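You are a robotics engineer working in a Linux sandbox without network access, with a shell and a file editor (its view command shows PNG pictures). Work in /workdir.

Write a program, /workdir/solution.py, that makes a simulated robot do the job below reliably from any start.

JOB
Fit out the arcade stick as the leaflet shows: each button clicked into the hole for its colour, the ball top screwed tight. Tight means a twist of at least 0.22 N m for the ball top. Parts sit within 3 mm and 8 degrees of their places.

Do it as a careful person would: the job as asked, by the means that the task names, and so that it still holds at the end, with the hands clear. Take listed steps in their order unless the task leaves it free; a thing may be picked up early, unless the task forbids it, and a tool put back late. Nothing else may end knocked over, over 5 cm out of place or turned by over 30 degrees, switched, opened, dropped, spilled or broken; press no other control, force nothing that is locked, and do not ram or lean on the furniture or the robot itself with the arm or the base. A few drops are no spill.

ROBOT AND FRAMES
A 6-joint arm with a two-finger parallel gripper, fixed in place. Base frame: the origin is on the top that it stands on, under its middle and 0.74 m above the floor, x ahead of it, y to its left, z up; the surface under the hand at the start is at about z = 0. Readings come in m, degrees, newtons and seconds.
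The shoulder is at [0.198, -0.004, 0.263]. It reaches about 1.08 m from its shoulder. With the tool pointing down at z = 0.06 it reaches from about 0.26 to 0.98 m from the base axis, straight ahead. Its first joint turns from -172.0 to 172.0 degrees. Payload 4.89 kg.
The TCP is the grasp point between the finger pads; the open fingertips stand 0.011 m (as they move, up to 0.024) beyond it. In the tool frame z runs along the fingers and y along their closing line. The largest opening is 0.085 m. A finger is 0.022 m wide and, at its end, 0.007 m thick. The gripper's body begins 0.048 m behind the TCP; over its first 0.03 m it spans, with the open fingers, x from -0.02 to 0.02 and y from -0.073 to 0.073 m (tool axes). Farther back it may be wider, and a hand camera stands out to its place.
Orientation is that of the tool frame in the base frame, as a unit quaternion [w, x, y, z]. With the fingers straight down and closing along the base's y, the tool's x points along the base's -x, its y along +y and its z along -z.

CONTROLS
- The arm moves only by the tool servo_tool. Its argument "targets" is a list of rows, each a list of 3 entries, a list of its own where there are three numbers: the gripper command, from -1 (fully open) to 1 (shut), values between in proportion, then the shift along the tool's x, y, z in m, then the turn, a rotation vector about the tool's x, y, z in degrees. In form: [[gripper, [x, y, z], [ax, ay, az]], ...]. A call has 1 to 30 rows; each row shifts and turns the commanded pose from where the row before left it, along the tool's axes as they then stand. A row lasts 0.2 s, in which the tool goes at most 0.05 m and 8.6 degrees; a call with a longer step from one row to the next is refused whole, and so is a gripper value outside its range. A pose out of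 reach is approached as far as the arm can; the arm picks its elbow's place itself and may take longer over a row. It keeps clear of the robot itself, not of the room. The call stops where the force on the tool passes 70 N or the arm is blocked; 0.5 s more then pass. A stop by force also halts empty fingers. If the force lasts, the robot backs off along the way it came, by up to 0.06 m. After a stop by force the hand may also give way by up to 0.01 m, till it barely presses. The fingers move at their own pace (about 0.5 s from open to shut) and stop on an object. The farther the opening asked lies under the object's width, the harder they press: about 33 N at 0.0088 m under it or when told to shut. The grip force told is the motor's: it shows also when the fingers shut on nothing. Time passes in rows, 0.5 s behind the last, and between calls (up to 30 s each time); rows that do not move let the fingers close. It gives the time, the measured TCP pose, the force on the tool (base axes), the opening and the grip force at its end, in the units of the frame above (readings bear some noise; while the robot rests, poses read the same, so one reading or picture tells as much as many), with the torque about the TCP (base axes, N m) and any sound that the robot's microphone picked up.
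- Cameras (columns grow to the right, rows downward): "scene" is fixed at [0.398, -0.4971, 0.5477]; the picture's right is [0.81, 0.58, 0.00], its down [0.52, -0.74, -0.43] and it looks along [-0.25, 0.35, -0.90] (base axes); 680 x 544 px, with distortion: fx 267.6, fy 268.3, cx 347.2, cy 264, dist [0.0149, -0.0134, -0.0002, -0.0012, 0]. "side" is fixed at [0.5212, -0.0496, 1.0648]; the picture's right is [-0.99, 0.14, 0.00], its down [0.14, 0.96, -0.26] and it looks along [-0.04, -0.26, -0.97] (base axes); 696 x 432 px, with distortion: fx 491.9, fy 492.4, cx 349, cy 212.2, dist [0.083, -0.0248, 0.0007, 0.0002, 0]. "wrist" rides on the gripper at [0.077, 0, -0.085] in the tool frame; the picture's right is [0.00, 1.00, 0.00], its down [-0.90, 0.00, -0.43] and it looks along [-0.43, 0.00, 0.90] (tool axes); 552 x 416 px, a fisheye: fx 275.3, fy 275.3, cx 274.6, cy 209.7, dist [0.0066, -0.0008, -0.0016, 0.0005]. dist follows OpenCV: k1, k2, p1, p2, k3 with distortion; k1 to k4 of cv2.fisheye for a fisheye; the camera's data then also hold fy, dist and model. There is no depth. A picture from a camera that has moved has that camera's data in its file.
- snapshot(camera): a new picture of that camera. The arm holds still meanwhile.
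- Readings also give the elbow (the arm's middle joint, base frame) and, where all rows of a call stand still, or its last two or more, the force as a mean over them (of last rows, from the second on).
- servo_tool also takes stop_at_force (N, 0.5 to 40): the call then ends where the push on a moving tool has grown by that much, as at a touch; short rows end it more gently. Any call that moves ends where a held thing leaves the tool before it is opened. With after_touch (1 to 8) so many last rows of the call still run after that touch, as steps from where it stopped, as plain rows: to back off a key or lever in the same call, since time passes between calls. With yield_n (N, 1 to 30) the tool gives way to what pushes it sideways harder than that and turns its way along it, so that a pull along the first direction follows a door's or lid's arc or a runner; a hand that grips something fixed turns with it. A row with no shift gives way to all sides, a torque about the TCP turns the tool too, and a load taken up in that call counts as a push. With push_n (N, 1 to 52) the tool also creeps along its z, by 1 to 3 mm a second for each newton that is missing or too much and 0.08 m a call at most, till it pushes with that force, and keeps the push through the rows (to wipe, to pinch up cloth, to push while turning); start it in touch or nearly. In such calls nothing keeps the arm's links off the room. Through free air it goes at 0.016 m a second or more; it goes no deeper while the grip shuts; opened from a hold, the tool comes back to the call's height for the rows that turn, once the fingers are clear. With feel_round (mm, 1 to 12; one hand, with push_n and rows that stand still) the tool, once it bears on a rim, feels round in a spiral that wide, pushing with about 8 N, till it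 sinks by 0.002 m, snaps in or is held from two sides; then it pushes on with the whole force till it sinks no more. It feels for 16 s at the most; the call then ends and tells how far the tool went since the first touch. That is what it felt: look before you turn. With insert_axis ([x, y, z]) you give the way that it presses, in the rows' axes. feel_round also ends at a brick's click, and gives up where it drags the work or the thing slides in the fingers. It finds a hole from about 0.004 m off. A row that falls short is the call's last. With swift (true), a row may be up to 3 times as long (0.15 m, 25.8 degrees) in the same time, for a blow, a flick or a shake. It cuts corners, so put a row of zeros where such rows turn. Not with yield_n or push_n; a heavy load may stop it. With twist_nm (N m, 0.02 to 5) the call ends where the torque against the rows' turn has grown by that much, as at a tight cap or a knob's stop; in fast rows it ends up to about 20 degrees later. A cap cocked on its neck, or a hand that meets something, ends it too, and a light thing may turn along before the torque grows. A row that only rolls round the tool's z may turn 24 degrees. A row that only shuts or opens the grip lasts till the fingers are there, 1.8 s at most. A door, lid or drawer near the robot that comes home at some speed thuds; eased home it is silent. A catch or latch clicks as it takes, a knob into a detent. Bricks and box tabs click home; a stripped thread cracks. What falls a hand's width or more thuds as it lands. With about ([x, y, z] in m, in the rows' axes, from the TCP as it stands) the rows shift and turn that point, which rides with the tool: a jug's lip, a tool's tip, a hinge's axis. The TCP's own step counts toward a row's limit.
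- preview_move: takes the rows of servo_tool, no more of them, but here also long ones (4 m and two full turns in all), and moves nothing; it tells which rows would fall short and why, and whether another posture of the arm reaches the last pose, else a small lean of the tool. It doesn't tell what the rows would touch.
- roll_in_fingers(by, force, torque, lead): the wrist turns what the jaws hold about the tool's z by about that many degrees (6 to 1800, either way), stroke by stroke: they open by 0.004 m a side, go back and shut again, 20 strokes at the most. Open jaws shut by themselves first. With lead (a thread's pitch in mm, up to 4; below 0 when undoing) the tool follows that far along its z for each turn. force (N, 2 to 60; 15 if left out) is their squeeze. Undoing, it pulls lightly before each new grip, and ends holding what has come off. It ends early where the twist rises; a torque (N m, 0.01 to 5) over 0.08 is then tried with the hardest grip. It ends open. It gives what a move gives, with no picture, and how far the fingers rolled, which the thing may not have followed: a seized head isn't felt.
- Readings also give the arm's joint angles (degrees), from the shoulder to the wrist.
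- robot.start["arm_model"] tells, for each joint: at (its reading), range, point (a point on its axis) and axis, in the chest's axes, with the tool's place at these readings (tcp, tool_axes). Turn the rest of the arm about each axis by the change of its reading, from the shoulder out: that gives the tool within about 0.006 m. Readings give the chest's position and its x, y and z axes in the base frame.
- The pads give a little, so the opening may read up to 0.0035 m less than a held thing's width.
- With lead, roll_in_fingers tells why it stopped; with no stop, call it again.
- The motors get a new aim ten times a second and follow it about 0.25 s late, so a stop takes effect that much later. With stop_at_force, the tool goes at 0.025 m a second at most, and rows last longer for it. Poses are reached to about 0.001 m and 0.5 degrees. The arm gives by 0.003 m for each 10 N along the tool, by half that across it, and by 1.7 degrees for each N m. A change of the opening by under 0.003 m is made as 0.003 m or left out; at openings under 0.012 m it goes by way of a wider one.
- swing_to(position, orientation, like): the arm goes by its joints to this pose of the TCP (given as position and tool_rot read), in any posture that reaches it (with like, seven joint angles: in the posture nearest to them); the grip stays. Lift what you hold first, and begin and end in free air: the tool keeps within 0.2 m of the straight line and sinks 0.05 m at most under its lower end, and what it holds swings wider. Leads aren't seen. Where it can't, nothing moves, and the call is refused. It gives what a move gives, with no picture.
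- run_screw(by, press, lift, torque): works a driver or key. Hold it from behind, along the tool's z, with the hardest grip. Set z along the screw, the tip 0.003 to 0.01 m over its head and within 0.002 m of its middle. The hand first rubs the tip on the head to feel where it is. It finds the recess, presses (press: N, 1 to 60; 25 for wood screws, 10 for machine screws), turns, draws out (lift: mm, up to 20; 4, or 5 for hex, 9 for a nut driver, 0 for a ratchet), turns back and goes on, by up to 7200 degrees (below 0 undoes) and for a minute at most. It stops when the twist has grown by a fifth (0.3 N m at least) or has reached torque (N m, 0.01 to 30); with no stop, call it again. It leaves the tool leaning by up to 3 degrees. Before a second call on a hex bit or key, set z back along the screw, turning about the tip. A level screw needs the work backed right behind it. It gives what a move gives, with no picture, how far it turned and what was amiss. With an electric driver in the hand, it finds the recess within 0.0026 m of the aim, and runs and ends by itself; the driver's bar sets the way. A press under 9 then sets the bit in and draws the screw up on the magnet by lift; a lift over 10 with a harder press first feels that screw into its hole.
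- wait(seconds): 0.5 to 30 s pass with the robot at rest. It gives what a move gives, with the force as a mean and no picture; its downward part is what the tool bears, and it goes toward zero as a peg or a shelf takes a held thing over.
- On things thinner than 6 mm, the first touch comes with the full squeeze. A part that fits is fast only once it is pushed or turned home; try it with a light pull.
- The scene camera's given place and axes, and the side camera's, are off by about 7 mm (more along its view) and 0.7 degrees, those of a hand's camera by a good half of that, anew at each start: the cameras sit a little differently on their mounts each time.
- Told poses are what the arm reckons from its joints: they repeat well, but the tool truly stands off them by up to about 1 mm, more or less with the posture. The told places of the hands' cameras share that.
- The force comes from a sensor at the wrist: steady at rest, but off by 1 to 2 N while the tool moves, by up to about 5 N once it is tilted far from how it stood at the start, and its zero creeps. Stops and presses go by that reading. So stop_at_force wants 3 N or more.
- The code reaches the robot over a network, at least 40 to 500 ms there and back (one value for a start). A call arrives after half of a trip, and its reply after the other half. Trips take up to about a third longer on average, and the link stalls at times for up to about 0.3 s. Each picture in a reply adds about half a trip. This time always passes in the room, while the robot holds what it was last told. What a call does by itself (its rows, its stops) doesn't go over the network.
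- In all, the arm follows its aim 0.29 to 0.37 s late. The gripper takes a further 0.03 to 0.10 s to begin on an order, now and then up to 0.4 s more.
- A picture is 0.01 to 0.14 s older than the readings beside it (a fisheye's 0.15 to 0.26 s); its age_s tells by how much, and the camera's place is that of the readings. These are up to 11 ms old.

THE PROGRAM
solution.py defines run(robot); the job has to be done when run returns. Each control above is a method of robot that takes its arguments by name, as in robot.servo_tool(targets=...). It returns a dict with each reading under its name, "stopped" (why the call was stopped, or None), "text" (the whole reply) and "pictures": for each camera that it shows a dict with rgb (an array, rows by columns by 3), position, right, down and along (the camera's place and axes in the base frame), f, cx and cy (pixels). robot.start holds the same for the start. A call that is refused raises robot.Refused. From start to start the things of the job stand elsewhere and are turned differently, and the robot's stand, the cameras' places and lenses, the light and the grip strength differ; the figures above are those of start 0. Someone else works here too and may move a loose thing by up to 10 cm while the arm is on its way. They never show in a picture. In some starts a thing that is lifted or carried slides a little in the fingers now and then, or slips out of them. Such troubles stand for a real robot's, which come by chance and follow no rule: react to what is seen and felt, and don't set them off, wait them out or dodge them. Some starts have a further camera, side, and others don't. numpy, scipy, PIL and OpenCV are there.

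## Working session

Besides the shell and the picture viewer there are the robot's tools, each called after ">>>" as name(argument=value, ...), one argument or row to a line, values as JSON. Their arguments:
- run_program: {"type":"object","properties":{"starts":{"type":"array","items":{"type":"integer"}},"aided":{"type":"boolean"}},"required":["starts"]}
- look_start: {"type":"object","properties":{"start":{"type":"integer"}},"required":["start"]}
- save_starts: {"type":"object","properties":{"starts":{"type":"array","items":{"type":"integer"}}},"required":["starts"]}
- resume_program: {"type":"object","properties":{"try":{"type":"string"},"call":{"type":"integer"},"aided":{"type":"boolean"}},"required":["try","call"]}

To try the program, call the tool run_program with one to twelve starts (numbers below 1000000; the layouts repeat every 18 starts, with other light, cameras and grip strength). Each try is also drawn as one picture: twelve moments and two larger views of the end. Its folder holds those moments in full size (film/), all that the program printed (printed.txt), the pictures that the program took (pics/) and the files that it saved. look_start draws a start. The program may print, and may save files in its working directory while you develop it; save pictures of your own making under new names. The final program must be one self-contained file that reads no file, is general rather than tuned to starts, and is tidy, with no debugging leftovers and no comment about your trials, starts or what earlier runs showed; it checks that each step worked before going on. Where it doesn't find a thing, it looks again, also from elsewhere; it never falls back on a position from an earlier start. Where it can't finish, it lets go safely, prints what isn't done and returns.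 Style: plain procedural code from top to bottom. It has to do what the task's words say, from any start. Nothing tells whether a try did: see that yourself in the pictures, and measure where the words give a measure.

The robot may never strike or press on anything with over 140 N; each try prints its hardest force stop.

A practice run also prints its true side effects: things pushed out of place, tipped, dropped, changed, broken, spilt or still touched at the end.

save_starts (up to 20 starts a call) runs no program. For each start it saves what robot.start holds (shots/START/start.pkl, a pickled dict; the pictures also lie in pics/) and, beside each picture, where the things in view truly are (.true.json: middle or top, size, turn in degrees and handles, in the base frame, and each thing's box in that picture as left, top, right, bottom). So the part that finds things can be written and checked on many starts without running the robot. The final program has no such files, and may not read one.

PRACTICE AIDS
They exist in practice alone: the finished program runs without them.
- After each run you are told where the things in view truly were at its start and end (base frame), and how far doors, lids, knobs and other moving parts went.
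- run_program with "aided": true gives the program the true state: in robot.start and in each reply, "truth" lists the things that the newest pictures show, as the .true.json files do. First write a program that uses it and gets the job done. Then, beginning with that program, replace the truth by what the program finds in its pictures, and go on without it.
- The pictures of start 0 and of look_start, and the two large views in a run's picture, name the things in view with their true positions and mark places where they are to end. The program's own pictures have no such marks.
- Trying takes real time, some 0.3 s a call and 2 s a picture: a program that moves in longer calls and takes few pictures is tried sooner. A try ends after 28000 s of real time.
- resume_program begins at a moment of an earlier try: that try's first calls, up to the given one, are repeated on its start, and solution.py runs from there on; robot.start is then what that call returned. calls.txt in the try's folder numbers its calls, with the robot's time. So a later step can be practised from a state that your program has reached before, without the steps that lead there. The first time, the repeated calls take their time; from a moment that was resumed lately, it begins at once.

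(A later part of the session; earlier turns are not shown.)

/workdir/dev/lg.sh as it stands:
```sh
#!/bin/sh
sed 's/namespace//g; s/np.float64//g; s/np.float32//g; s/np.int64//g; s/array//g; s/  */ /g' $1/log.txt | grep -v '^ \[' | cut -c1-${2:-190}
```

>>> run_program(
  starts=[200,201,202,203,204,205,206,207,208,209,210,211],
)

```text
start 200: the program ran to its end; ended at 927 s after 419 calls; force stops 0; side effects: none; picture: runs/029_start200/film.png
truly, at the start (base frame, m): shaft sleeve middle [0.822, -0.38, 0.023], turned 49.0 degrees; dust washer middle [0.91, -0.305, 0.02], turned -180.0 degrees; red arcade button middle [0.235, -0.32, 0.015], turned -127.0 degrees; orange arcade button middle [0.415, -0.2, 0.023], turned -172.0 degrees; yellow arcade button middle [0.337, -0.368, 0.023], turned -76.0 degrees; white arcade button middle [0.319, -0.221, 0.023], turned -177.0 degrees; blue arcade button middle [0.425, -0.405, 0.023], turned 180.0 degrees; teal arcade button middle [0.26, -0.251, 0.015], turned 83.0 degrees; green arcade button middle [0.405, -0.339, 0.023], turned 180.0 degrees; white arcade button middle [0.237, -0.382, 0.015], turned -104.0 degrees; ball top middle [0.94, -0.368, 0.024], turned -21.0 degrees; arcade stick case middle [0.63, -0.305, 0.054], turned 180.0 degrees
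truly, at the end (base frame, m): shaft sleeve middle [0.716, -0.302, 0.074], turned 43.0 degrees; dust washer middle [0.716, -0.303, 0.061], turned 169.0 degrees; red arcade button middle [0.627, -0.321, 0.054], turned -46.0 degrees; orange arcade button middle [0.591, -0.335, 0.054], turned 98.0 degrees; yellow arcade button middle [0.554, -0.335, 0.054], turned -51.0 degrees; white arcade button middle [0.517, -0.328, 0.054], turned -157.0 degrees; blue arcade button middle [0.634, -0.281, 0.054], turned 169.0 degrees; teal arcade button middle [0.597, -0.295, 0.054], turned 64.0 degrees; green arcade button middle [0.561, -0.295, 0.054], turned -153.0 degrees; white arcade button middle [0.524, -0.288, 0.054], turned -63.0 degrees; ball top middle [0.716, -0.302, 0.105], turned -92.0 degrees; arcade stick case middle [0.631, -0.305, 0.054], turned -180.0 degrees; green project board middle [0.63, -0.305, 0.012], turned -180.0 degrees; leaflet middle [0.63, -0.565, 0.133], turned 180.0 degrees
The blue button: the part has moved.
All parts are fitted and the ball top is tight.

start 201: the program ran to its end; ended at 818 s after 432 calls; force stops 0; side effects: none; picture: runs/029_start201/film.png
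truly, at the start (base frame, m): shaft sleeve middle [0.711, -0.433, 0.023], turned 71.0 degrees; dust washer middle [0.86, -0.305, 0.02], turned 180.0 degrees; red arcade button middle [0.366, -0.281, 0.023], turned -66.0 degrees; orange arcade button middle [0.299, -0.269, 0.023], turned 109.0 degrees; yellow arcade button middle [0.195, -0.265, 0.015], turned 26.0 degrees; white arcade button middle [0.189, -0.331, 0.015], turned -101.0 degrees; blue arcade button middle [0.383, -0.357, 0.023], turned 119.0 degrees; teal arcade button middle [0.295, -0.391, 0.023], turned -33.0 degrees; green arcade button middle [0.289, -0.333, 0.023], turned -162.0 degrees; white arcade button middle [0.308, -0.483, 0.016], turned 175.0 degrees; ball top middle [0.821, -0.177, 0.024], turned -125.0 degrees; arcade stick case middle [0.58, -0.305, 0.054], turned 180.0 degrees; green project board middle [0.58, -0.305, 0.012], turned 180.0 degrees; leaflet middle [0.673, -0.567, 0.133], turned 180.0 degrees
truly, at the end (base frame, m): shaft sleeve middle [0.666, -0.302, 0.074], turned 80.0 degrees; dust washer middle [0.667, -0.302, 0.061], turned 174.0 degrees; red arcade button middle [0.577, -0.32, 0.054], turned -123.0 degrees; orange arcade button middle [0.541, -0.335, 0.054], turned -161.0 degrees; yellow arcade button middle [0.504, -0.335, 0.054], turned 57.0 degrees; white arcade button middle [0.468, -0.328, 0.054], turned -61.0 degrees; blue arcade button middle [0.584, -0.28, 0.054], turned 141.0 degrees; teal arcade button middle [0.547, -0.295, 0.054], turned 23.0 degrees; green arcade button middle [0.511, -0.295, 0.054], turned -73.0 degrees; white arcade button middle [0.474, -0.288, 0.054], turned -132.0 degrees; ball top middle [0.666, -0.302, 0.105], turned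 -164.0 degrees; arcade stick case middle [0.581, -0.304, 0.054], turned -180.0 degrees; green project board middle [0.58, -0.305, 0.012], turned -180.0 degrees; leaflet middle [0.673, -0.567, 0.133], turned 180.0 degrees
All parts are fitted and the ball top is tight.

start 202: the program ran to its end; ended at 870 s after 426 calls; force stops 0; side effects: none; picture: runs/029_start202/film.png
truly, at the start (base frame, m): shaft sleeve middle [0.354, -0.122, 0.023], turned 160.0 degrees; dust washer middle [0.305, -0.04, 0.02], turned -90.0 degrees; red arcade button middle [0.455, -0.703, 0.015], turned 124.0 degrees; orange arcade button middle [0.25, -0.708, 0.015], turned 105.0 degrees; yellow arcade button middle [0.197, -0.523, 0.023], turned 129.0 degrees; white arcade button middle [0.27, -0.572, 0.023], turned 101.0 degrees; blue arcade button middle [0.426, -0.518, 0.023], turned 161.0 degrees; teal arcade button middle [0.207, -0.62, 0.023], turned -90.0 degrees; green arcade button middle [0.127, -0.599, 0.016], turned -96.0 degrees; white arcade button middle [0.325, -0.708, 0.015], turned -112.0 degrees; ball top middle [0.431, -0.014, 0.024], turned 70.0 degrees; arcade stick case middle [0.305, -0.32, 0.054], turned -90.0 degrees; green project board middle [0.305, -0.32, 0.012], turned -90.0 degrees; leaflet middle [0.565, -0.32, 0.133], turned -90.0 degrees
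truly, at the end (base frame, m): shaft sleeve middle [0.302, -0.232, 0.074], turned 168.0 degrees; dust washer middle [0.302, -0.231, 0.061], turned -132.0 degrees; red arcade button middle [0.32, -0.321, 0.054], turned 161.0 degrees; orange arcade button middle [0.335, -0.357, 0.054], turned 123.0 degrees; yellow arcade button middle [0.335, -0.394, 0.054], turned 164.0 degrees; white arcade button middle [0.288, -0.423, 0.054], turned 127.0 degrees; blue arcade button middle [0.28, -0.314, 0.054], turned 55.0 degrees; teal arcade button middle [0.295, -0.35, 0.054], turned -71.0 degrees; green arcade button middle [0.295, -0.387, 0.054], turned 133.0 degrees; white arcade button middle [0.328, -0.43, 0.054], turned -98.0 degrees; ball top middle [0.302, -0.232, 0.105], turned 4.0 degrees; arcade stick case middle [0.304, -0.317, 0.054], turned -90.0 degrees; green project board middle [0.305, -0.32, 0.012], turned -90.0 degrees; leaflet middle [0.565, -0.32, 0.133], turned -90.0 degrees
The green button: the way to the part was not free.
All parts are fitted and the ball top is tight.

start 203: the program ran to its end; ended at 806 s after 412 calls; force stops 0; side effects: none; picture: runs/029_start203/film.png
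truly, at the start (base frame, m): shaft sleeve middle [0.361, 0.851, 0.023], turned 83.0 degrees; dust washer middle [0.255, 0.91, 0.02], turned -90.0 degrees; red arcade button middle [0.085, 0.395, 0.016], turned 87.0 degrees; orange arcade button middle [0.237, 0.373, 0.023], turned 171.0 degrees; yellow arcade button middle [0.166, 0.438, 0.023], turned -134.0 degrees; white arcade button middle [0.185, 0.313, 0.023], turned -139.0 degrees; blue arcade button middle [0.355, 0.425, 0.023], turned -90.0 degrees; teal arcade button middle [0.252, 0.236, 0.015], turned 170.0 degrees; green arcade button middle [0.359, 0.242, 0.015], turned 60.0 degrees; white arcade button middle [0.087, 0.324, 0.015], turned -23.0 degrees; ball top middle [0.139, 0.871, 0.024], turned 80.0 degrees; arcade stick case middle [0.255, 0.63, 0.054], turned -90.0 degrees; leaflet middle [0.515, 0.63, 0.133], turned -90.0 degrees; green project board middle [0.255, 0.63, 0.012], turned -90.0 degrees
truly, at the end (base frame, m): shaft sleeve middle [0.253, 0.716, 0.074], turned 83.0 degrees; dust washer middle [0.253, 0.715, 0.061], turned -92.0 degrees; red arcade button middle [0.271, 0.627, 0.054], turned 142.0 degrees; orange arcade button middle [0.285, 0.59, 0.054], turned 71.0 degrees; yellow arcade button middle [0.285, 0.554, 0.054], turned -151.0 degrees; white arcade button middle [0.278, 0.517, 0.054], turned -136.0 degrees; blue arcade button middle [0.231, 0.634, 0.054], turned -70.0 degrees; teal arcade button middle [0.245, 0.597, 0.054], turned 130.0 degrees; green arcade button middle [0.245, 0.561, 0.054], turned 133.0 degrees; white arcade button middle [0.238, 0.524, 0.054], turned -27.0 degrees; ball top middle [0.253, 0.716, 0.105], turned 46.0 degrees; arcade stick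 case middle [0.255, 0.631, 0.054], turned -90.0 degrees; green project board middle [0.255, 0.63, 0.012], turned -90.0 degrees; leaflet middle [0.515, 0.63, 0.133], turned -90.0 degrees
All parts are fitted and the ball top is tight.

start 204: the program ran to its end; ended at 1130 s after 581 calls; force stops 0; side effects: none; picture: runs/029_start204/film.png
truly, at the start (base frame, m): shaft sleeve middle [0.843, -0.374, 0.023], turned -31.0 degrees; dust washer middle [0.91, -0.255, 0.02], turned 180.0 degrees; red arcade button middle [0.405, -0.157, 0.023], turned 180.0 degrees; orange arcade button middle [0.253, -0.315, 0.015], turned 6.0 degrees; yellow arcade button middle [0.417, -0.071, 0.016], turned 24.0 degrees; white arcade button middle [0.343, -0.077, 0.016], turned 11.0 degrees; blue arcade button middle [0.425, -0.355, 0.023], turned 180.0 degrees; teal arcade button middle [0.418, -0.23, 0.023], turned 56.0 degrees; green arcade button middle [0.405, -0.289, 0.023], turned 180.0 degrees; white arcade button middle [0.309, -0.238, 0.023], turned -14.0 degrees; ball top middle [0.868, -0.059, 0.017], turned -21.0 degrees
truly, at the end (base frame, m): shaft sleeve middle [0.716, -0.252, 0.074], turned -23.0 degrees; dust washer middle [0.715, -0.252, 0.061], turned 170.0 degrees; red arcade button middle [0.627, -0.27, 0.054], turned 130.0 degrees; orange arcade button middle [0.59, -0.285, 0.054], turned 6.0 degrees; yellow arcade button middle [0.554, -0.285, 0.054], turned 105.0 degrees; white arcade button middle [0.524, -0.238, 0.054], turned -176.0 degrees; blue arcade button middle [0.633, -0.23, 0.054], turned 167.0 degrees; teal arcade button middle [0.597, -0.245, 0.054], turned 37.0 degrees; green arcade button middle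 [0.56, -0.245, 0.054], turned 132.0 degrees; white arcade button middle [0.517, -0.278, 0.054], turned 10.0 degrees; ball top middle [0.716, -0.252, 0.105], turned 63.0 degrees; arcade stick case middle [0.631, -0.254, 0.054], turned -180.0 degrees; green project board middle [0.63, -0.255, 0.012], turned 180.0 degrees; leaflet middle [0.63, -0.515, 0.133], turned 180.0 degrees
The green button: the part did not get there.
All parts are fitted and the ball top is tight.

start 205: the program ran to its end; ended at 776 s after 398 calls; force stops 0; side effects: none; picture: runs/029_start205/film.png
truly, at the start (base frame, m): shaft sleeve middle [0.787, -0.389, 0.023], turned 32.0 degrees; dust washer middle [0.86, -0.255, 0.02], turned -180.0 degrees; red arcade button middle [0.39, -0.152, 0.023], turned 167.0 degrees; orange arcade button middle [0.381, -0.228, 0.023], turned -174.0 degrees; yellow arcade button middle [0.399, -0.094, 0.019], turned 172.0 degrees; white arcade button middle [0.278, -0.363, 0.023], turned 87.0 degrees; blue arcade button middle [0.383, -0.292, 0.023], turned -13.0 degrees; teal arcade button middle [0.293, -0.179, 0.023], turned 68.0 degrees; green arcade button middle [0.329, -0.285, 0.023], turned -82.0 degrees; white arcade button middle [0.187, -0.296, 0.015], turned -118.0 degrees; ball top middle [0.769, -0.171, 0.024], turned -65.0 degrees
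truly, at the end (base frame, m): shaft sleeve middle [0.666, -0.253, 0.074], turned 37.0 degrees; dust washer middle [0.666, -0.252, 0.061], turned 177.0 degrees; red arcade button middle [0.577, -0.271, 0.054], turned 161.0 degrees; orange arcade button middle [0.54, -0.285, 0.054], turned -154.0 degrees; yellow arcade button middle [0.504, -0.285, 0.054], turned 79.0 degrees; white arcade button middle [0.467, -0.278, 0.054], turned 116.0 degrees; blue arcade button middle [0.584, -0.231, 0.054], turned 11.0 degrees; teal arcade button middle [0.547, -0.245, 0.054], turned 8.0 degrees; green arcade button middle [0.511, -0.245, 0.054], turned -4.0 degrees; white arcade button middle [0.474, -0.238, 0.054], turned -41.0 degrees; ball top middle [0.666, -0.253, 0.105], turned -100.0 degrees; arcade stick case middle [0.581, -0.255, 0.054], turned -180.0 degrees; green project board middle [0.58, -0.255, 0.012], turned -180.0 degrees; leaflet middle [0.58, -0.515, 0.133], turned 180.0 degrees
All parts are fitted and the ball top is tight.

start 206: the program ran to its end; ended at 1029 s after 473 calls; force stops 0; side effects: none; picture: runs/029_start206/film.png
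truly, at the start (base frame, m): shaft sleeve middle [0.746, -0.332, 0.023], turned 112.0 degrees; dust washer middle [0.91, -0.205, 0.02], turned -180.0 degrees; red arcade button middle [0.355, -0.318, 0.023], turned -63.0 degrees; orange arcade button middle [0.236, -0.177, 0.015], turned -126.0 degrees; yellow arcade button middle [0.366, -0.18, 0.023], turned -2.0 degrees; white arcade button middle [0.36, -0.261, 0.023], turned 170.0 degrees; blue arcade button middle [0.425, -0.305, 0.023], turned 180.0 degrees; teal arcade button middle [0.438, -0.145, 0.023], turned -69.0 degrees; green arcade button middle [0.405, -0.035, 0.016], turned -14.0 degrees; white arcade button middle [0.309, -0.026, 0.016], turned 6.0 degrees; ball top middle [0.821, -0.102, 0.024], turned -170.0 degrees; leaflet middle [0.632, -0.467, 0.133], turned -179.0 degrees
truly, at the end (base frame, m): shaft sleeve middle [0.716, -0.202, 0.074], turned 109.0 degrees; dust washer middle [0.716, -0.202, 0.061], turned 179.0 degrees; red arcade button middle [0.627, -0.221, 0.054], turned -101.0 degrees; orange arcade button middle [0.59, -0.235, 0.054], turned -137.0 degrees; yellow arcade button middle [0.554, -0.235, 0.054], turned 11.0 degrees; white arcade button middle [0.517, -0.228, 0.054], turned -170.0 degrees; blue arcade button middle [0.634, -0.181, 0.054], turned 168.0 degrees; teal arcade button middle [0.597, -0.195, 0.054], turned -100.0 degrees; green arcade button middle [0.561, -0.195, 0.054], turned 11.0 degrees; white arcade button middle [0.524, -0.188, 0.054], turned 124.0 degrees; ball top middle [0.716, -0.202, 0.105], turned 156.0 degrees; arcade stick case middle [0.631, -0.205, 0.054], turned -180.0 degrees; green project board middle [0.63, -0.205, 0.012],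 turned -180.0 degrees; leaflet middle [0.632, -0.467, 0.133], turned -179.0 degrees
The white button: the part was lost in lifting.
The green button: the part did not get there.
All parts are fitted and the ball top is tight.

start 207: the program ran to its end; ended at 901 s after 443 calls; force stops 0; side effects: none; picture: runs/029_start207/film.png
truly, at the start (base frame, m): shaft sleeve middle [0.767, -0.354, 0.023], turned 134.0 degrees; dust washer middle [0.86, -0.305, 0.02], turned -180.0 degrees; red arcade button middle [0.349, -0.331, 0.023], turned -87.0 degrees; orange arcade button middle [0.377, -0.181, 0.023], turned -116.0 degrees; yellow arcade button middle [0.188, -0.336, 0.015], turned 115.0 degrees; white arcade button middle [0.265, -0.428, 0.023], turned 114.0 degrees; blue arcade button middle [0.356, -0.393, 0.023], turned -122.0 degrees; teal arcade button middle [0.268, -0.145, 0.015], turned 69.0 degrees; green arcade button middle [0.352, -0.265, 0.023], turned -83.0 degrees; white arcade button middle [0.3, -0.273, 0.023], turned 180.0 degrees; ball top middle [0.78, -0.18, 0.024], turned -95.0 degrees; arcade stick case middle [0.58, -0.305, 0.054], turned 180.0 degrees; green project board middle [0.58, -0.305, 0.012], turned 180.0 degrees
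truly, at the end (base frame, m): shaft sleeve middle [0.666, -0.302, 0.074], turned 140.0 degrees; dust washer middle [0.666, -0.303, 0.061], turned 176.0 degrees; red arcade button middle [0.577, -0.321, 0.054], turned -86.0 degrees; orange arcade button middle [0.54, -0.335, 0.054], turned -48.0 degrees; yellow arcade button middle [0.504, -0.335, 0.054], turned -175.0 degrees; white arcade button middle [0.467, -0.328, 0.054], turned 142.0 degrees; blue arcade button middle [0.584, -0.28, 0.054], turned -170.0 degrees; teal arcade button middle [0.547, -0.295, 0.054], turned 80.0 degrees; green arcade button middle [0.511, -0.295, 0.054], turned -86.0 degrees; white arcade button middle [0.474, -0.288, 0.054], turned -87.0 degrees; ball top middle [0.666, -0.302, 0.105], turned 163.0 degrees; arcade stick case middle [0.581, -0.305, 0.054], turned -180.0 degrees; green project board middle [0.58, -0.305, 0.012], turned -180.0 degrees; leaflet middle [0.559, -0.563, 0.133], turned 180.0 degrees
The yellow button: the part did not get there.
The yellow button: the part has moved.
All parts are fitted and the ball top is tight.

start 208: the program ran to its end; ended at 977 s after 478 calls; force stops 0; side effects: none; picture: runs/029_start208/film.png
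truly, at the start (base frame, m): shaft sleeve middle [0.489, -0.444, 0.023], turned -98.0 degrees; dust washer middle [0.81, -0.305, 0.02], turned -180.0 degrees; red arcade button middle [0.349, -0.129, 0.016], turned 148.0 degrees; orange arcade button middle [0.264, -0.145, 0.015], turned -52.0 degrees; yellow arcade button middle [0.138, -0.395, 0.015], turned 116.0 degrees; white arcade button middle [0.183, -0.141, 0.015], turned -100.0 degrees; blue arcade button middle [0.325, -0.405, 0.023], turned -180.0 degrees; teal arcade button middle [0.316, -0.213, 0.023], turned -113.0 degrees; green arcade button middle [0.248, -0.401, 0.023], turned -89.0 degrees; white arcade button middle [0.228, -0.321, 0.023], turned -73.0 degrees; ball top middle [0.757, -0.339, 0.024], turned 104.0 degrees; arcade stick case middle [0.53, -0.305, 0.054], turned -180.0 degrees; green project board middle [0.53, -0.305, 0.012], turned -180.0 degrees
truly, at the end (base frame, m): shaft sleeve middle [0.616, -0.302, 0.074], turned -74.0 degrees; dust washer middle [0.616, -0.302, 0.061], turned 168.0 degrees; red arcade button middle [0.527, -0.321, 0.054], turned 96.0 degrees; orange arcade button middle [0.49, -0.335, 0.054], turned -81.0 degrees; yellow arcade button middle [0.454, -0.335, 0.054], turned -176.0 degrees; white arcade button middle [0.424, -0.288, 0.054], turned -87.0 degrees; blue arcade button middle [0.534, -0.281, 0.054], turned -124.0 degrees; teal arcade button middle [0.497, -0.295, 0.054], turned -48.0 degrees; green arcade button middle [0.461, -0.295, 0.054], turned -117.0 degrees; white arcade button middle [0.417, -0.328, 0.054], turned -33.0 degrees; ball top middle [0.616, -0.302, 0.105], turned 74.0 degrees; arcade stick case middle [0.531, -0.305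, 0.054], turned -180.0 degrees; green project board middle [0.53, -0.305, 0.012], turned -180.0 degrees; leaflet middle [0.59, -0.567, 0.133], turned -180.0 degrees
All parts are fitted and the ball top is tight.

start 209: the program ran to its end; ended at 1008 s after 504 calls; force stops 0; side effects: none; picture: runs/029_start209/film.png
truly, at the start (base frame, m): shaft sleeve middle [0.551, 0.066, 0.023], turned -67.0 degrees; dust washer middle [0.385, 0.046, 0.02], turned -45.0 degrees; red arcade button middle [0.623, -0.447, 0.016], turned -41.0 degrees; orange arcade button middle [0.717, -0.472, 0.023], turned -40.0 degrees; yellow arcade button middle [0.728, -0.362, 0.023], turned 126.0 degrees; white arcade button middle [0.876, -0.195, 0.016], turned 165.0 degrees; blue arcade button middle [0.782, -0.216, 0.023], turned -40.0 degrees; teal arcade button middle [0.822, -0.447, 0.015], turned 132.0 degrees; green arcade button middle [0.922, -0.24, 0.016], turned -50.0 degrees; white arcade button middle [0.776, -0.301, 0.023], turned 140.0 degrees; ball top middle [0.457, 0.085, 0.024], turned 85.0 degrees; leaflet middle [0.767, 0.032, 0.133], turned -45.0 degrees
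truly, at the end (base frame, m): shaft sleeve middle [0.52, -0.092, 0.074], turned -82.0 degrees; dust washer middle [0.519, -0.092, 0.061], turned -61.0 degrees; red arcade button middle [0.596, -0.142, 0.054], turned 72.0 degrees; orange arcade button middle [0.631, -0.158, 0.054], turned -25.0 degrees; yellow arcade button middle [0.657, -0.184, 0.054], turned 176.0 degrees; white arcade button middle [0.645, -0.238, 0.054], turned 166.0 degrees; blue arcade button middle [0.562, -0.166, 0.054], turned -24.0 degrees; teal arcade button middle [0.598, -0.181, 0.054], turned 109.0 degrees; green arcade button middle [0.624, -0.207, 0.054], turned -161.0 degrees; white arcade button middle [0.678, -0.214, 0.054], turned 139.0 degrees; ball top middle [0.52, -0.092, 0.105], turned 39.0 degrees; arcade stick case middle [0.582, -0.151, 0.054], turned -45.0 degrees; green project board middle [0.583, -0.152, 0.012], turned -45.0 degrees; leaflet middle [0.767, 0.032, 0.133], turned -45.0 degrees
All parts are fitted and the ball top is tight.

start 210: the program ran to its end; ended at 887 s after 427 calls; force stops 0; side effects: none; picture: runs/029_start210/film.png
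truly, at the start (base frame, m): shaft sleeve middle [0.803, -0.229, 0.023], turned 162.0 degrees; dust washer middle [0.86, -0.205, 0.02], turned -180.0 degrees; red arcade button middle [0.349, -0.038, 0.016], turned 176.0 degrees; orange arcade button middle [0.322, -0.325, 0.023], turned 171.0 degrees; yellow arcade button middle [0.375, -0.173, 0.023], turned 180.0 degrees; white arcade button middle [0.19, -0.255, 0.015], turned -74.0 degrees; blue arcade button middle [0.375, -0.305, 0.023], turned 180.0 degrees; teal arcade button middle [0.187, -0.149, 0.015], turned -135.0 degrees; green arcade button middle [0.355, -0.239, 0.023], turned 180.0 degrees; white arcade button middle [0.266, -0.333, 0.023], turned -63.0 degrees; ball top middle [0.794, -0.158, 0.024], turned -159.0 degrees; arcade stick case middle [0.58, -0.205, 0.054], turned 180.0 degrees; green project board middle [0.58, -0.205, 0.012], turned 180.0 degrees
truly, at the end (base frame, m): shaft sleeve middle [0.666, -0.202, 0.074], turned 152.0 degrees; dust washer middle [0.666, -0.202, 0.061], turned 179.0 degrees; red arcade button middle [0.577, -0.22, 0.054], turned -146.0 degrees; orange arcade button middle [0.54, -0.234, 0.054], turned 162.0 degrees; yellow arcade button middle [0.504, -0.234, 0.054], turned -162.0 degrees; white arcade button middle [0.474, -0.187, 0.054], turned 48.0 degrees; blue arcade button middle [0.584, -0.18, 0.054], turned -101.0 degrees; teal arcade button middle [0.547, -0.194, 0.054], turned -63.0 degrees; green arcade button middle [0.511, -0.194, 0.054], turned -115.0 degrees; white arcade button middle [0.467, -0.227, 0.054], turned -34.0 degrees; ball top middle [0.666, -0.202, 0.105], turned 155.0 degrees; arcade stick case middle [0.581, -0.204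, 0.054], turned 180.0 degrees; green project board middle [0.58, -0.205, 0.012], turned -180.0 degrees; leaflet middle [0.58, -0.465, 0.133], turned 180.0 degrees
All parts are fitted and the ball top is tight.

start 211: the program ran to its end; ended at 991 s after 429 calls; force stops 0; side effects: none; picture: runs/029_start211/film.png
truly, at the start (base frame, m): shaft sleeve middle [0.65, -0.384, 0.023], turned 110.0 degrees; dust washer middle [0.91, -0.255, 0.02], turned -180.0 degrees; red arcade button middle [0.409, -0.138, 0.023], turned -62.0 degrees; orange arcade button middle [0.356, -0.304, 0.023], turned -92.0 degrees; yellow arcade button middle [0.425, -0.223, 0.023], turned -180.0 degrees; white arcade button middle [0.249, -0.41, 0.015], turned 78.0 degrees; blue arcade button middle [0.425, -0.355, 0.023], turned -180.0 degrees; teal arcade button middle [0.343, -0.08, 0.016], turned -172.0 degrees; green arcade button middle [0.372, -0.246, 0.023], turned -139.0 degrees; white arcade button middle [0.239, -0.193, 0.015], turned -73.0 degrees; ball top middle [0.878, -0.2, 0.024], turned -30.0 degrees
truly, at the end (base frame, m): shaft sleeve middle [0.716, -0.253, 0.074], turned 113.0 degrees; dust washer middle [0.716, -0.253, 0.061], turned 176.0 degrees; red arcade button middle [0.627, -0.27, 0.054], turned -146.0 degrees; orange arcade button middle [0.591, -0.284, 0.054], turned -4.0 degrees; yellow arcade button middle [0.554, -0.284, 0.054], turned -175.0 degrees; white arcade button middle [0.518, -0.278, 0.054], turned 116.0 degrees; blue arcade button middle [0.634, -0.23, 0.054], turned -140.0 degrees; teal arcade button middle [0.598, -0.244, 0.054], turned -79.0 degrees; green arcade button middle [0.561, -0.244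, 0.054], turned -94.0 degrees; white arcade button middle [0.525, -0.238, 0.054], turned -92.0 degrees; ball top middle [0.716, -0.252, 0.105], turned -67.0 degrees; arcade stick case middle [0.631, -0.254, 0.054], turned -180.0 degrees; green project board middle [0.63, -0.255, 0.012], turned -180.0 degrees; leaflet middle [0.628, -0.517, 0.133], turned -179.0 degrees
All parts are fitted and the ball top is tight.
```

```bash
cd /workdir; cp solution.py dev/final_029.py; head -c 900 runs/029_start202/calls.txt; echo; echo ...; tail -12 runs/029_start202/calls.txt | cut -c1-260; ls runs/029_start202 runs/029_start202/film; python3 - <<'E'
import cv2,glob,numpy as np
T=[]
for r in sorted(glob.glob('runs/029_*')):
    f=sorted(glob.glob(r+'/pics/*_wrist.png'),key=lambda s:int(s.split('/')[-1].split('_')[0]))[-1]
    im=cv2.resize(cv2.imread(f),(400,301)); cv2.putText(im,r[-3:],(4,20),0,0.7,(0,255,255),2); T.append(im)
cv2.imwrite('/tmp/ends.png',np.vstack([np.hstack(T[i:i+4]) for i in (0,4,8)]))
E
```

```text
1 1.9 s servo_tool
2 4.2 s servo_tool
3 4.3 s snapshot
4 7.5 s servo_tool
5 7.6 s snapshot
6 10.4 s servo_tool
7 10.7 s snapshot
8 13.7 s servo_tool
9 13.8 s snapshot
10 18.5 s servo_tool
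11 18.6 s snapshot
12 21.8 s servo_tool
13 21.9 s snapshot
14 25.1 s servo_tool
15 25.2 s snapshot
16 28.4 s servo_tool
17 28.6 s snapshot
18 31.6 s servo_tool
19 31.7 s snapshot
20 34.7 s servo_tool
21 34.8 s snapshot
22 37.9 s servo_tool
23 38.0 s snapshot
24 41.0 s servo_tool
25 41.1 s snapshot
26 47.0 s servo_tool
27 47.1 s snapshot
28 51.1 s servo_tool
29 51.2 s snapshot
30 55.4 s servo_tool
31 57.1 s servo_tool
32 57.2 s snapshot
33 59.0 s servo_tool
34 61.8 s servo_tool
35 63.1 s servo_tool
36 64.5 s servo_tool
37 65.8 s servo_tool
38 67.0 s servo_tool
39 68.1 s servo_tool
40 68.2 s snapshot
41 70.4 s servo_tool
42 74.2 s servo_tool
43 75.9 s servo_tool
44 76.0 s snapshot
45 78.0 s servo_tool
46 
...
415 833.5 s servo_tool
416 834.9 s servo_tool
417 836.2 s servo_tool
418 849.0 s roll_in_fingers
419 850.3 s servo_tool
420 851.7 s servo_tool
421 853.1 s servo_tool
422 864.7 s roll_in_fingers
423 866.9 s servo_tool
424 868.0 s servo_tool
425 868.1 s snapshot
426 870.4 s servo_tool
runs/029_start202:
calls.txt
film
film.png
pics
printed.txt
solution.py

runs/029_start202/film:
00_0s.png
01_41s.png
02_67s.png
03_104s.png
04_146s.png
05_188s.png
06_263s.png
07_333s.png
08_467s.png
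09_642s.png
10_720s.png
11_870s.png
```

View /tmp/ends.png

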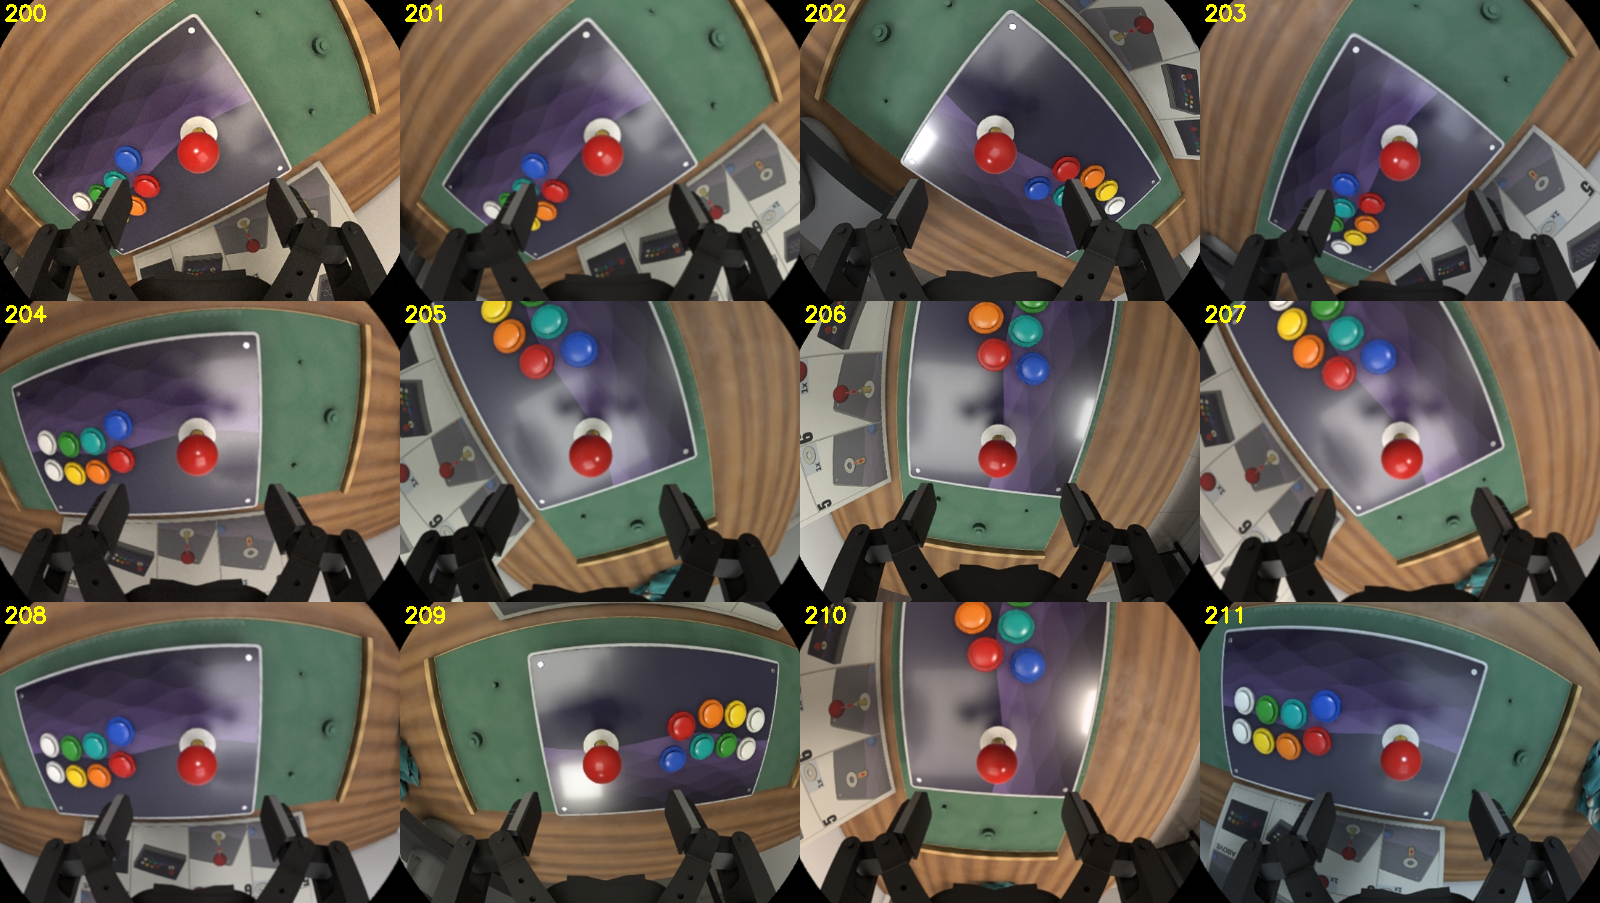

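```bash
cd /workdir && dev/lg.sh runs/028_start130 170 | grep -B4 -A8 "way to the part was not free"; t=$(dev/lg.sh runs/028_start130 170 | grep -B4 "way to the part was not free" | grep "^==" | awk '{print $4}'); awk -v t=$t '{for(i=1;i<=NF;i++) if($i=="t"){ if($(i+1)>t && $(i+1)<t+32) print; break}}' runs/028_start130/moves.txt | cut -c1-250; grep -l "not free" runs/02[3-9]_*/log.txt
```

```text
== button green 1002.9
measure green 2 ('button', ([ 0.1194, -0.5995, 0.0157]), ([-0.9973, 0.0256, 0.0684]), ([0.76, 0.81, 0.54, 0.53]))
plan button green 175.0 (([ 0.033, 0. , 0.003, -0.006, -20. , 0. , 50. ]), True, 'open', 0.011, 'tilt', (67.0), ([ 0.0613, -0.0191, 0.0935]), (20.0))
The green button: the way to the part was not free.
SETBACK None

== button green 1019.0
measure green 2 ('button', ([ 0.1191, -0.599 , 0.0164]), ([-0.9887, 0.0436, 0.1438]), ([0.71, 0.74, 0.42, 0.4 ]))
plan button green 192.0 (([ 0.033, 0. , 0.005, 0. , 78. , 0. , 0. ]), False, 'open', 0.011, 'tilt', (11.0), ([ 0.0455, -0.084 , 0.0878]), (78.0))
before grasp [ 0.7544 -0.1231 0.0242] 0.75
measure green 2 ('button', ([ 0.2308, -0.3519, 0.0837]), ([0., 0., 1.]), ([0.69, 0.82, 0.58, 0.49]))
plan button green 15.0 (([0.033, 0. , 0.005, 0. , 0. , 0. , 0. ]), True, 'open', 0.011, 'tilt', (0.0), ([ 0.0703, -0.0102, 0.0948]), (0.0))
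482 servo_tool 1 {} t 1004.7 [0.2884, -0.4263, 0.1324] F [1.0, -0.6, 1.4] T [0.08, 0.15, 0.0] op 0.0851 0.1 None {}
483 servo_tool 9 {} t 1007.6 [0.1311, -0.5802, 0.1024] F [1.7, 0.2, 1.8] T [0.03, 0.24, -0.02] op 0.0851 0.0 None {}
485 servo_tool 16 {} t 1012.4 [0.1473, -0.6076, 0.1029] F [0.2, -0.5, 1.6] T [0.06, -0.01, -0.01] op 0.0851 0.0 None {}
487 servo_tool 1 {} t 1017.5 [0.1473, -0.6076, 0.1029] F [0.5, -0.6, 1.2] T [0.07, 0.05, 0.0] op 0.0444 0.0 None {}
488 servo_tool 1 {} t 1019.0 [0.1473, -0.6076, 0.1029] F [0.5, -0.5, 1.3] T [0.06, 0.04, 0.0] op 0.0444 0.1 None {}
489 servo_tool 1 {} t 1020.4 [0.1473, -0.6076, 0.1028] F [0.6, -0.7, 1.1] T [0.1, 0.05, -0.01] op 0.0851 0.1 None {}
490 servo_tool 5 {} t 1022.5 [0.138, -0.6074, 0.1003] F [0.2, -0.3, 1.9] T [0.04, -0.01, 0.01] op 0.0851 0.1 None {}
492 servo_tool 13 {} t 1026.8 [0.135, -0.5816, 0.1023] F [1.0, 0.6, 1.8] T [-0.03, 0.12, 0.01] op 0.0851 0.1 None {}
494 servo_tool 1 {} t 1033.1 [0.1351, -0.5816, 0.1022] F [0.8, 0.3, 1.8] T [0.01, 0.09, 0.0] op 0.044 0.0 None {}
runs/023_start76/log.txt
runs/028_start130/log.txt
```

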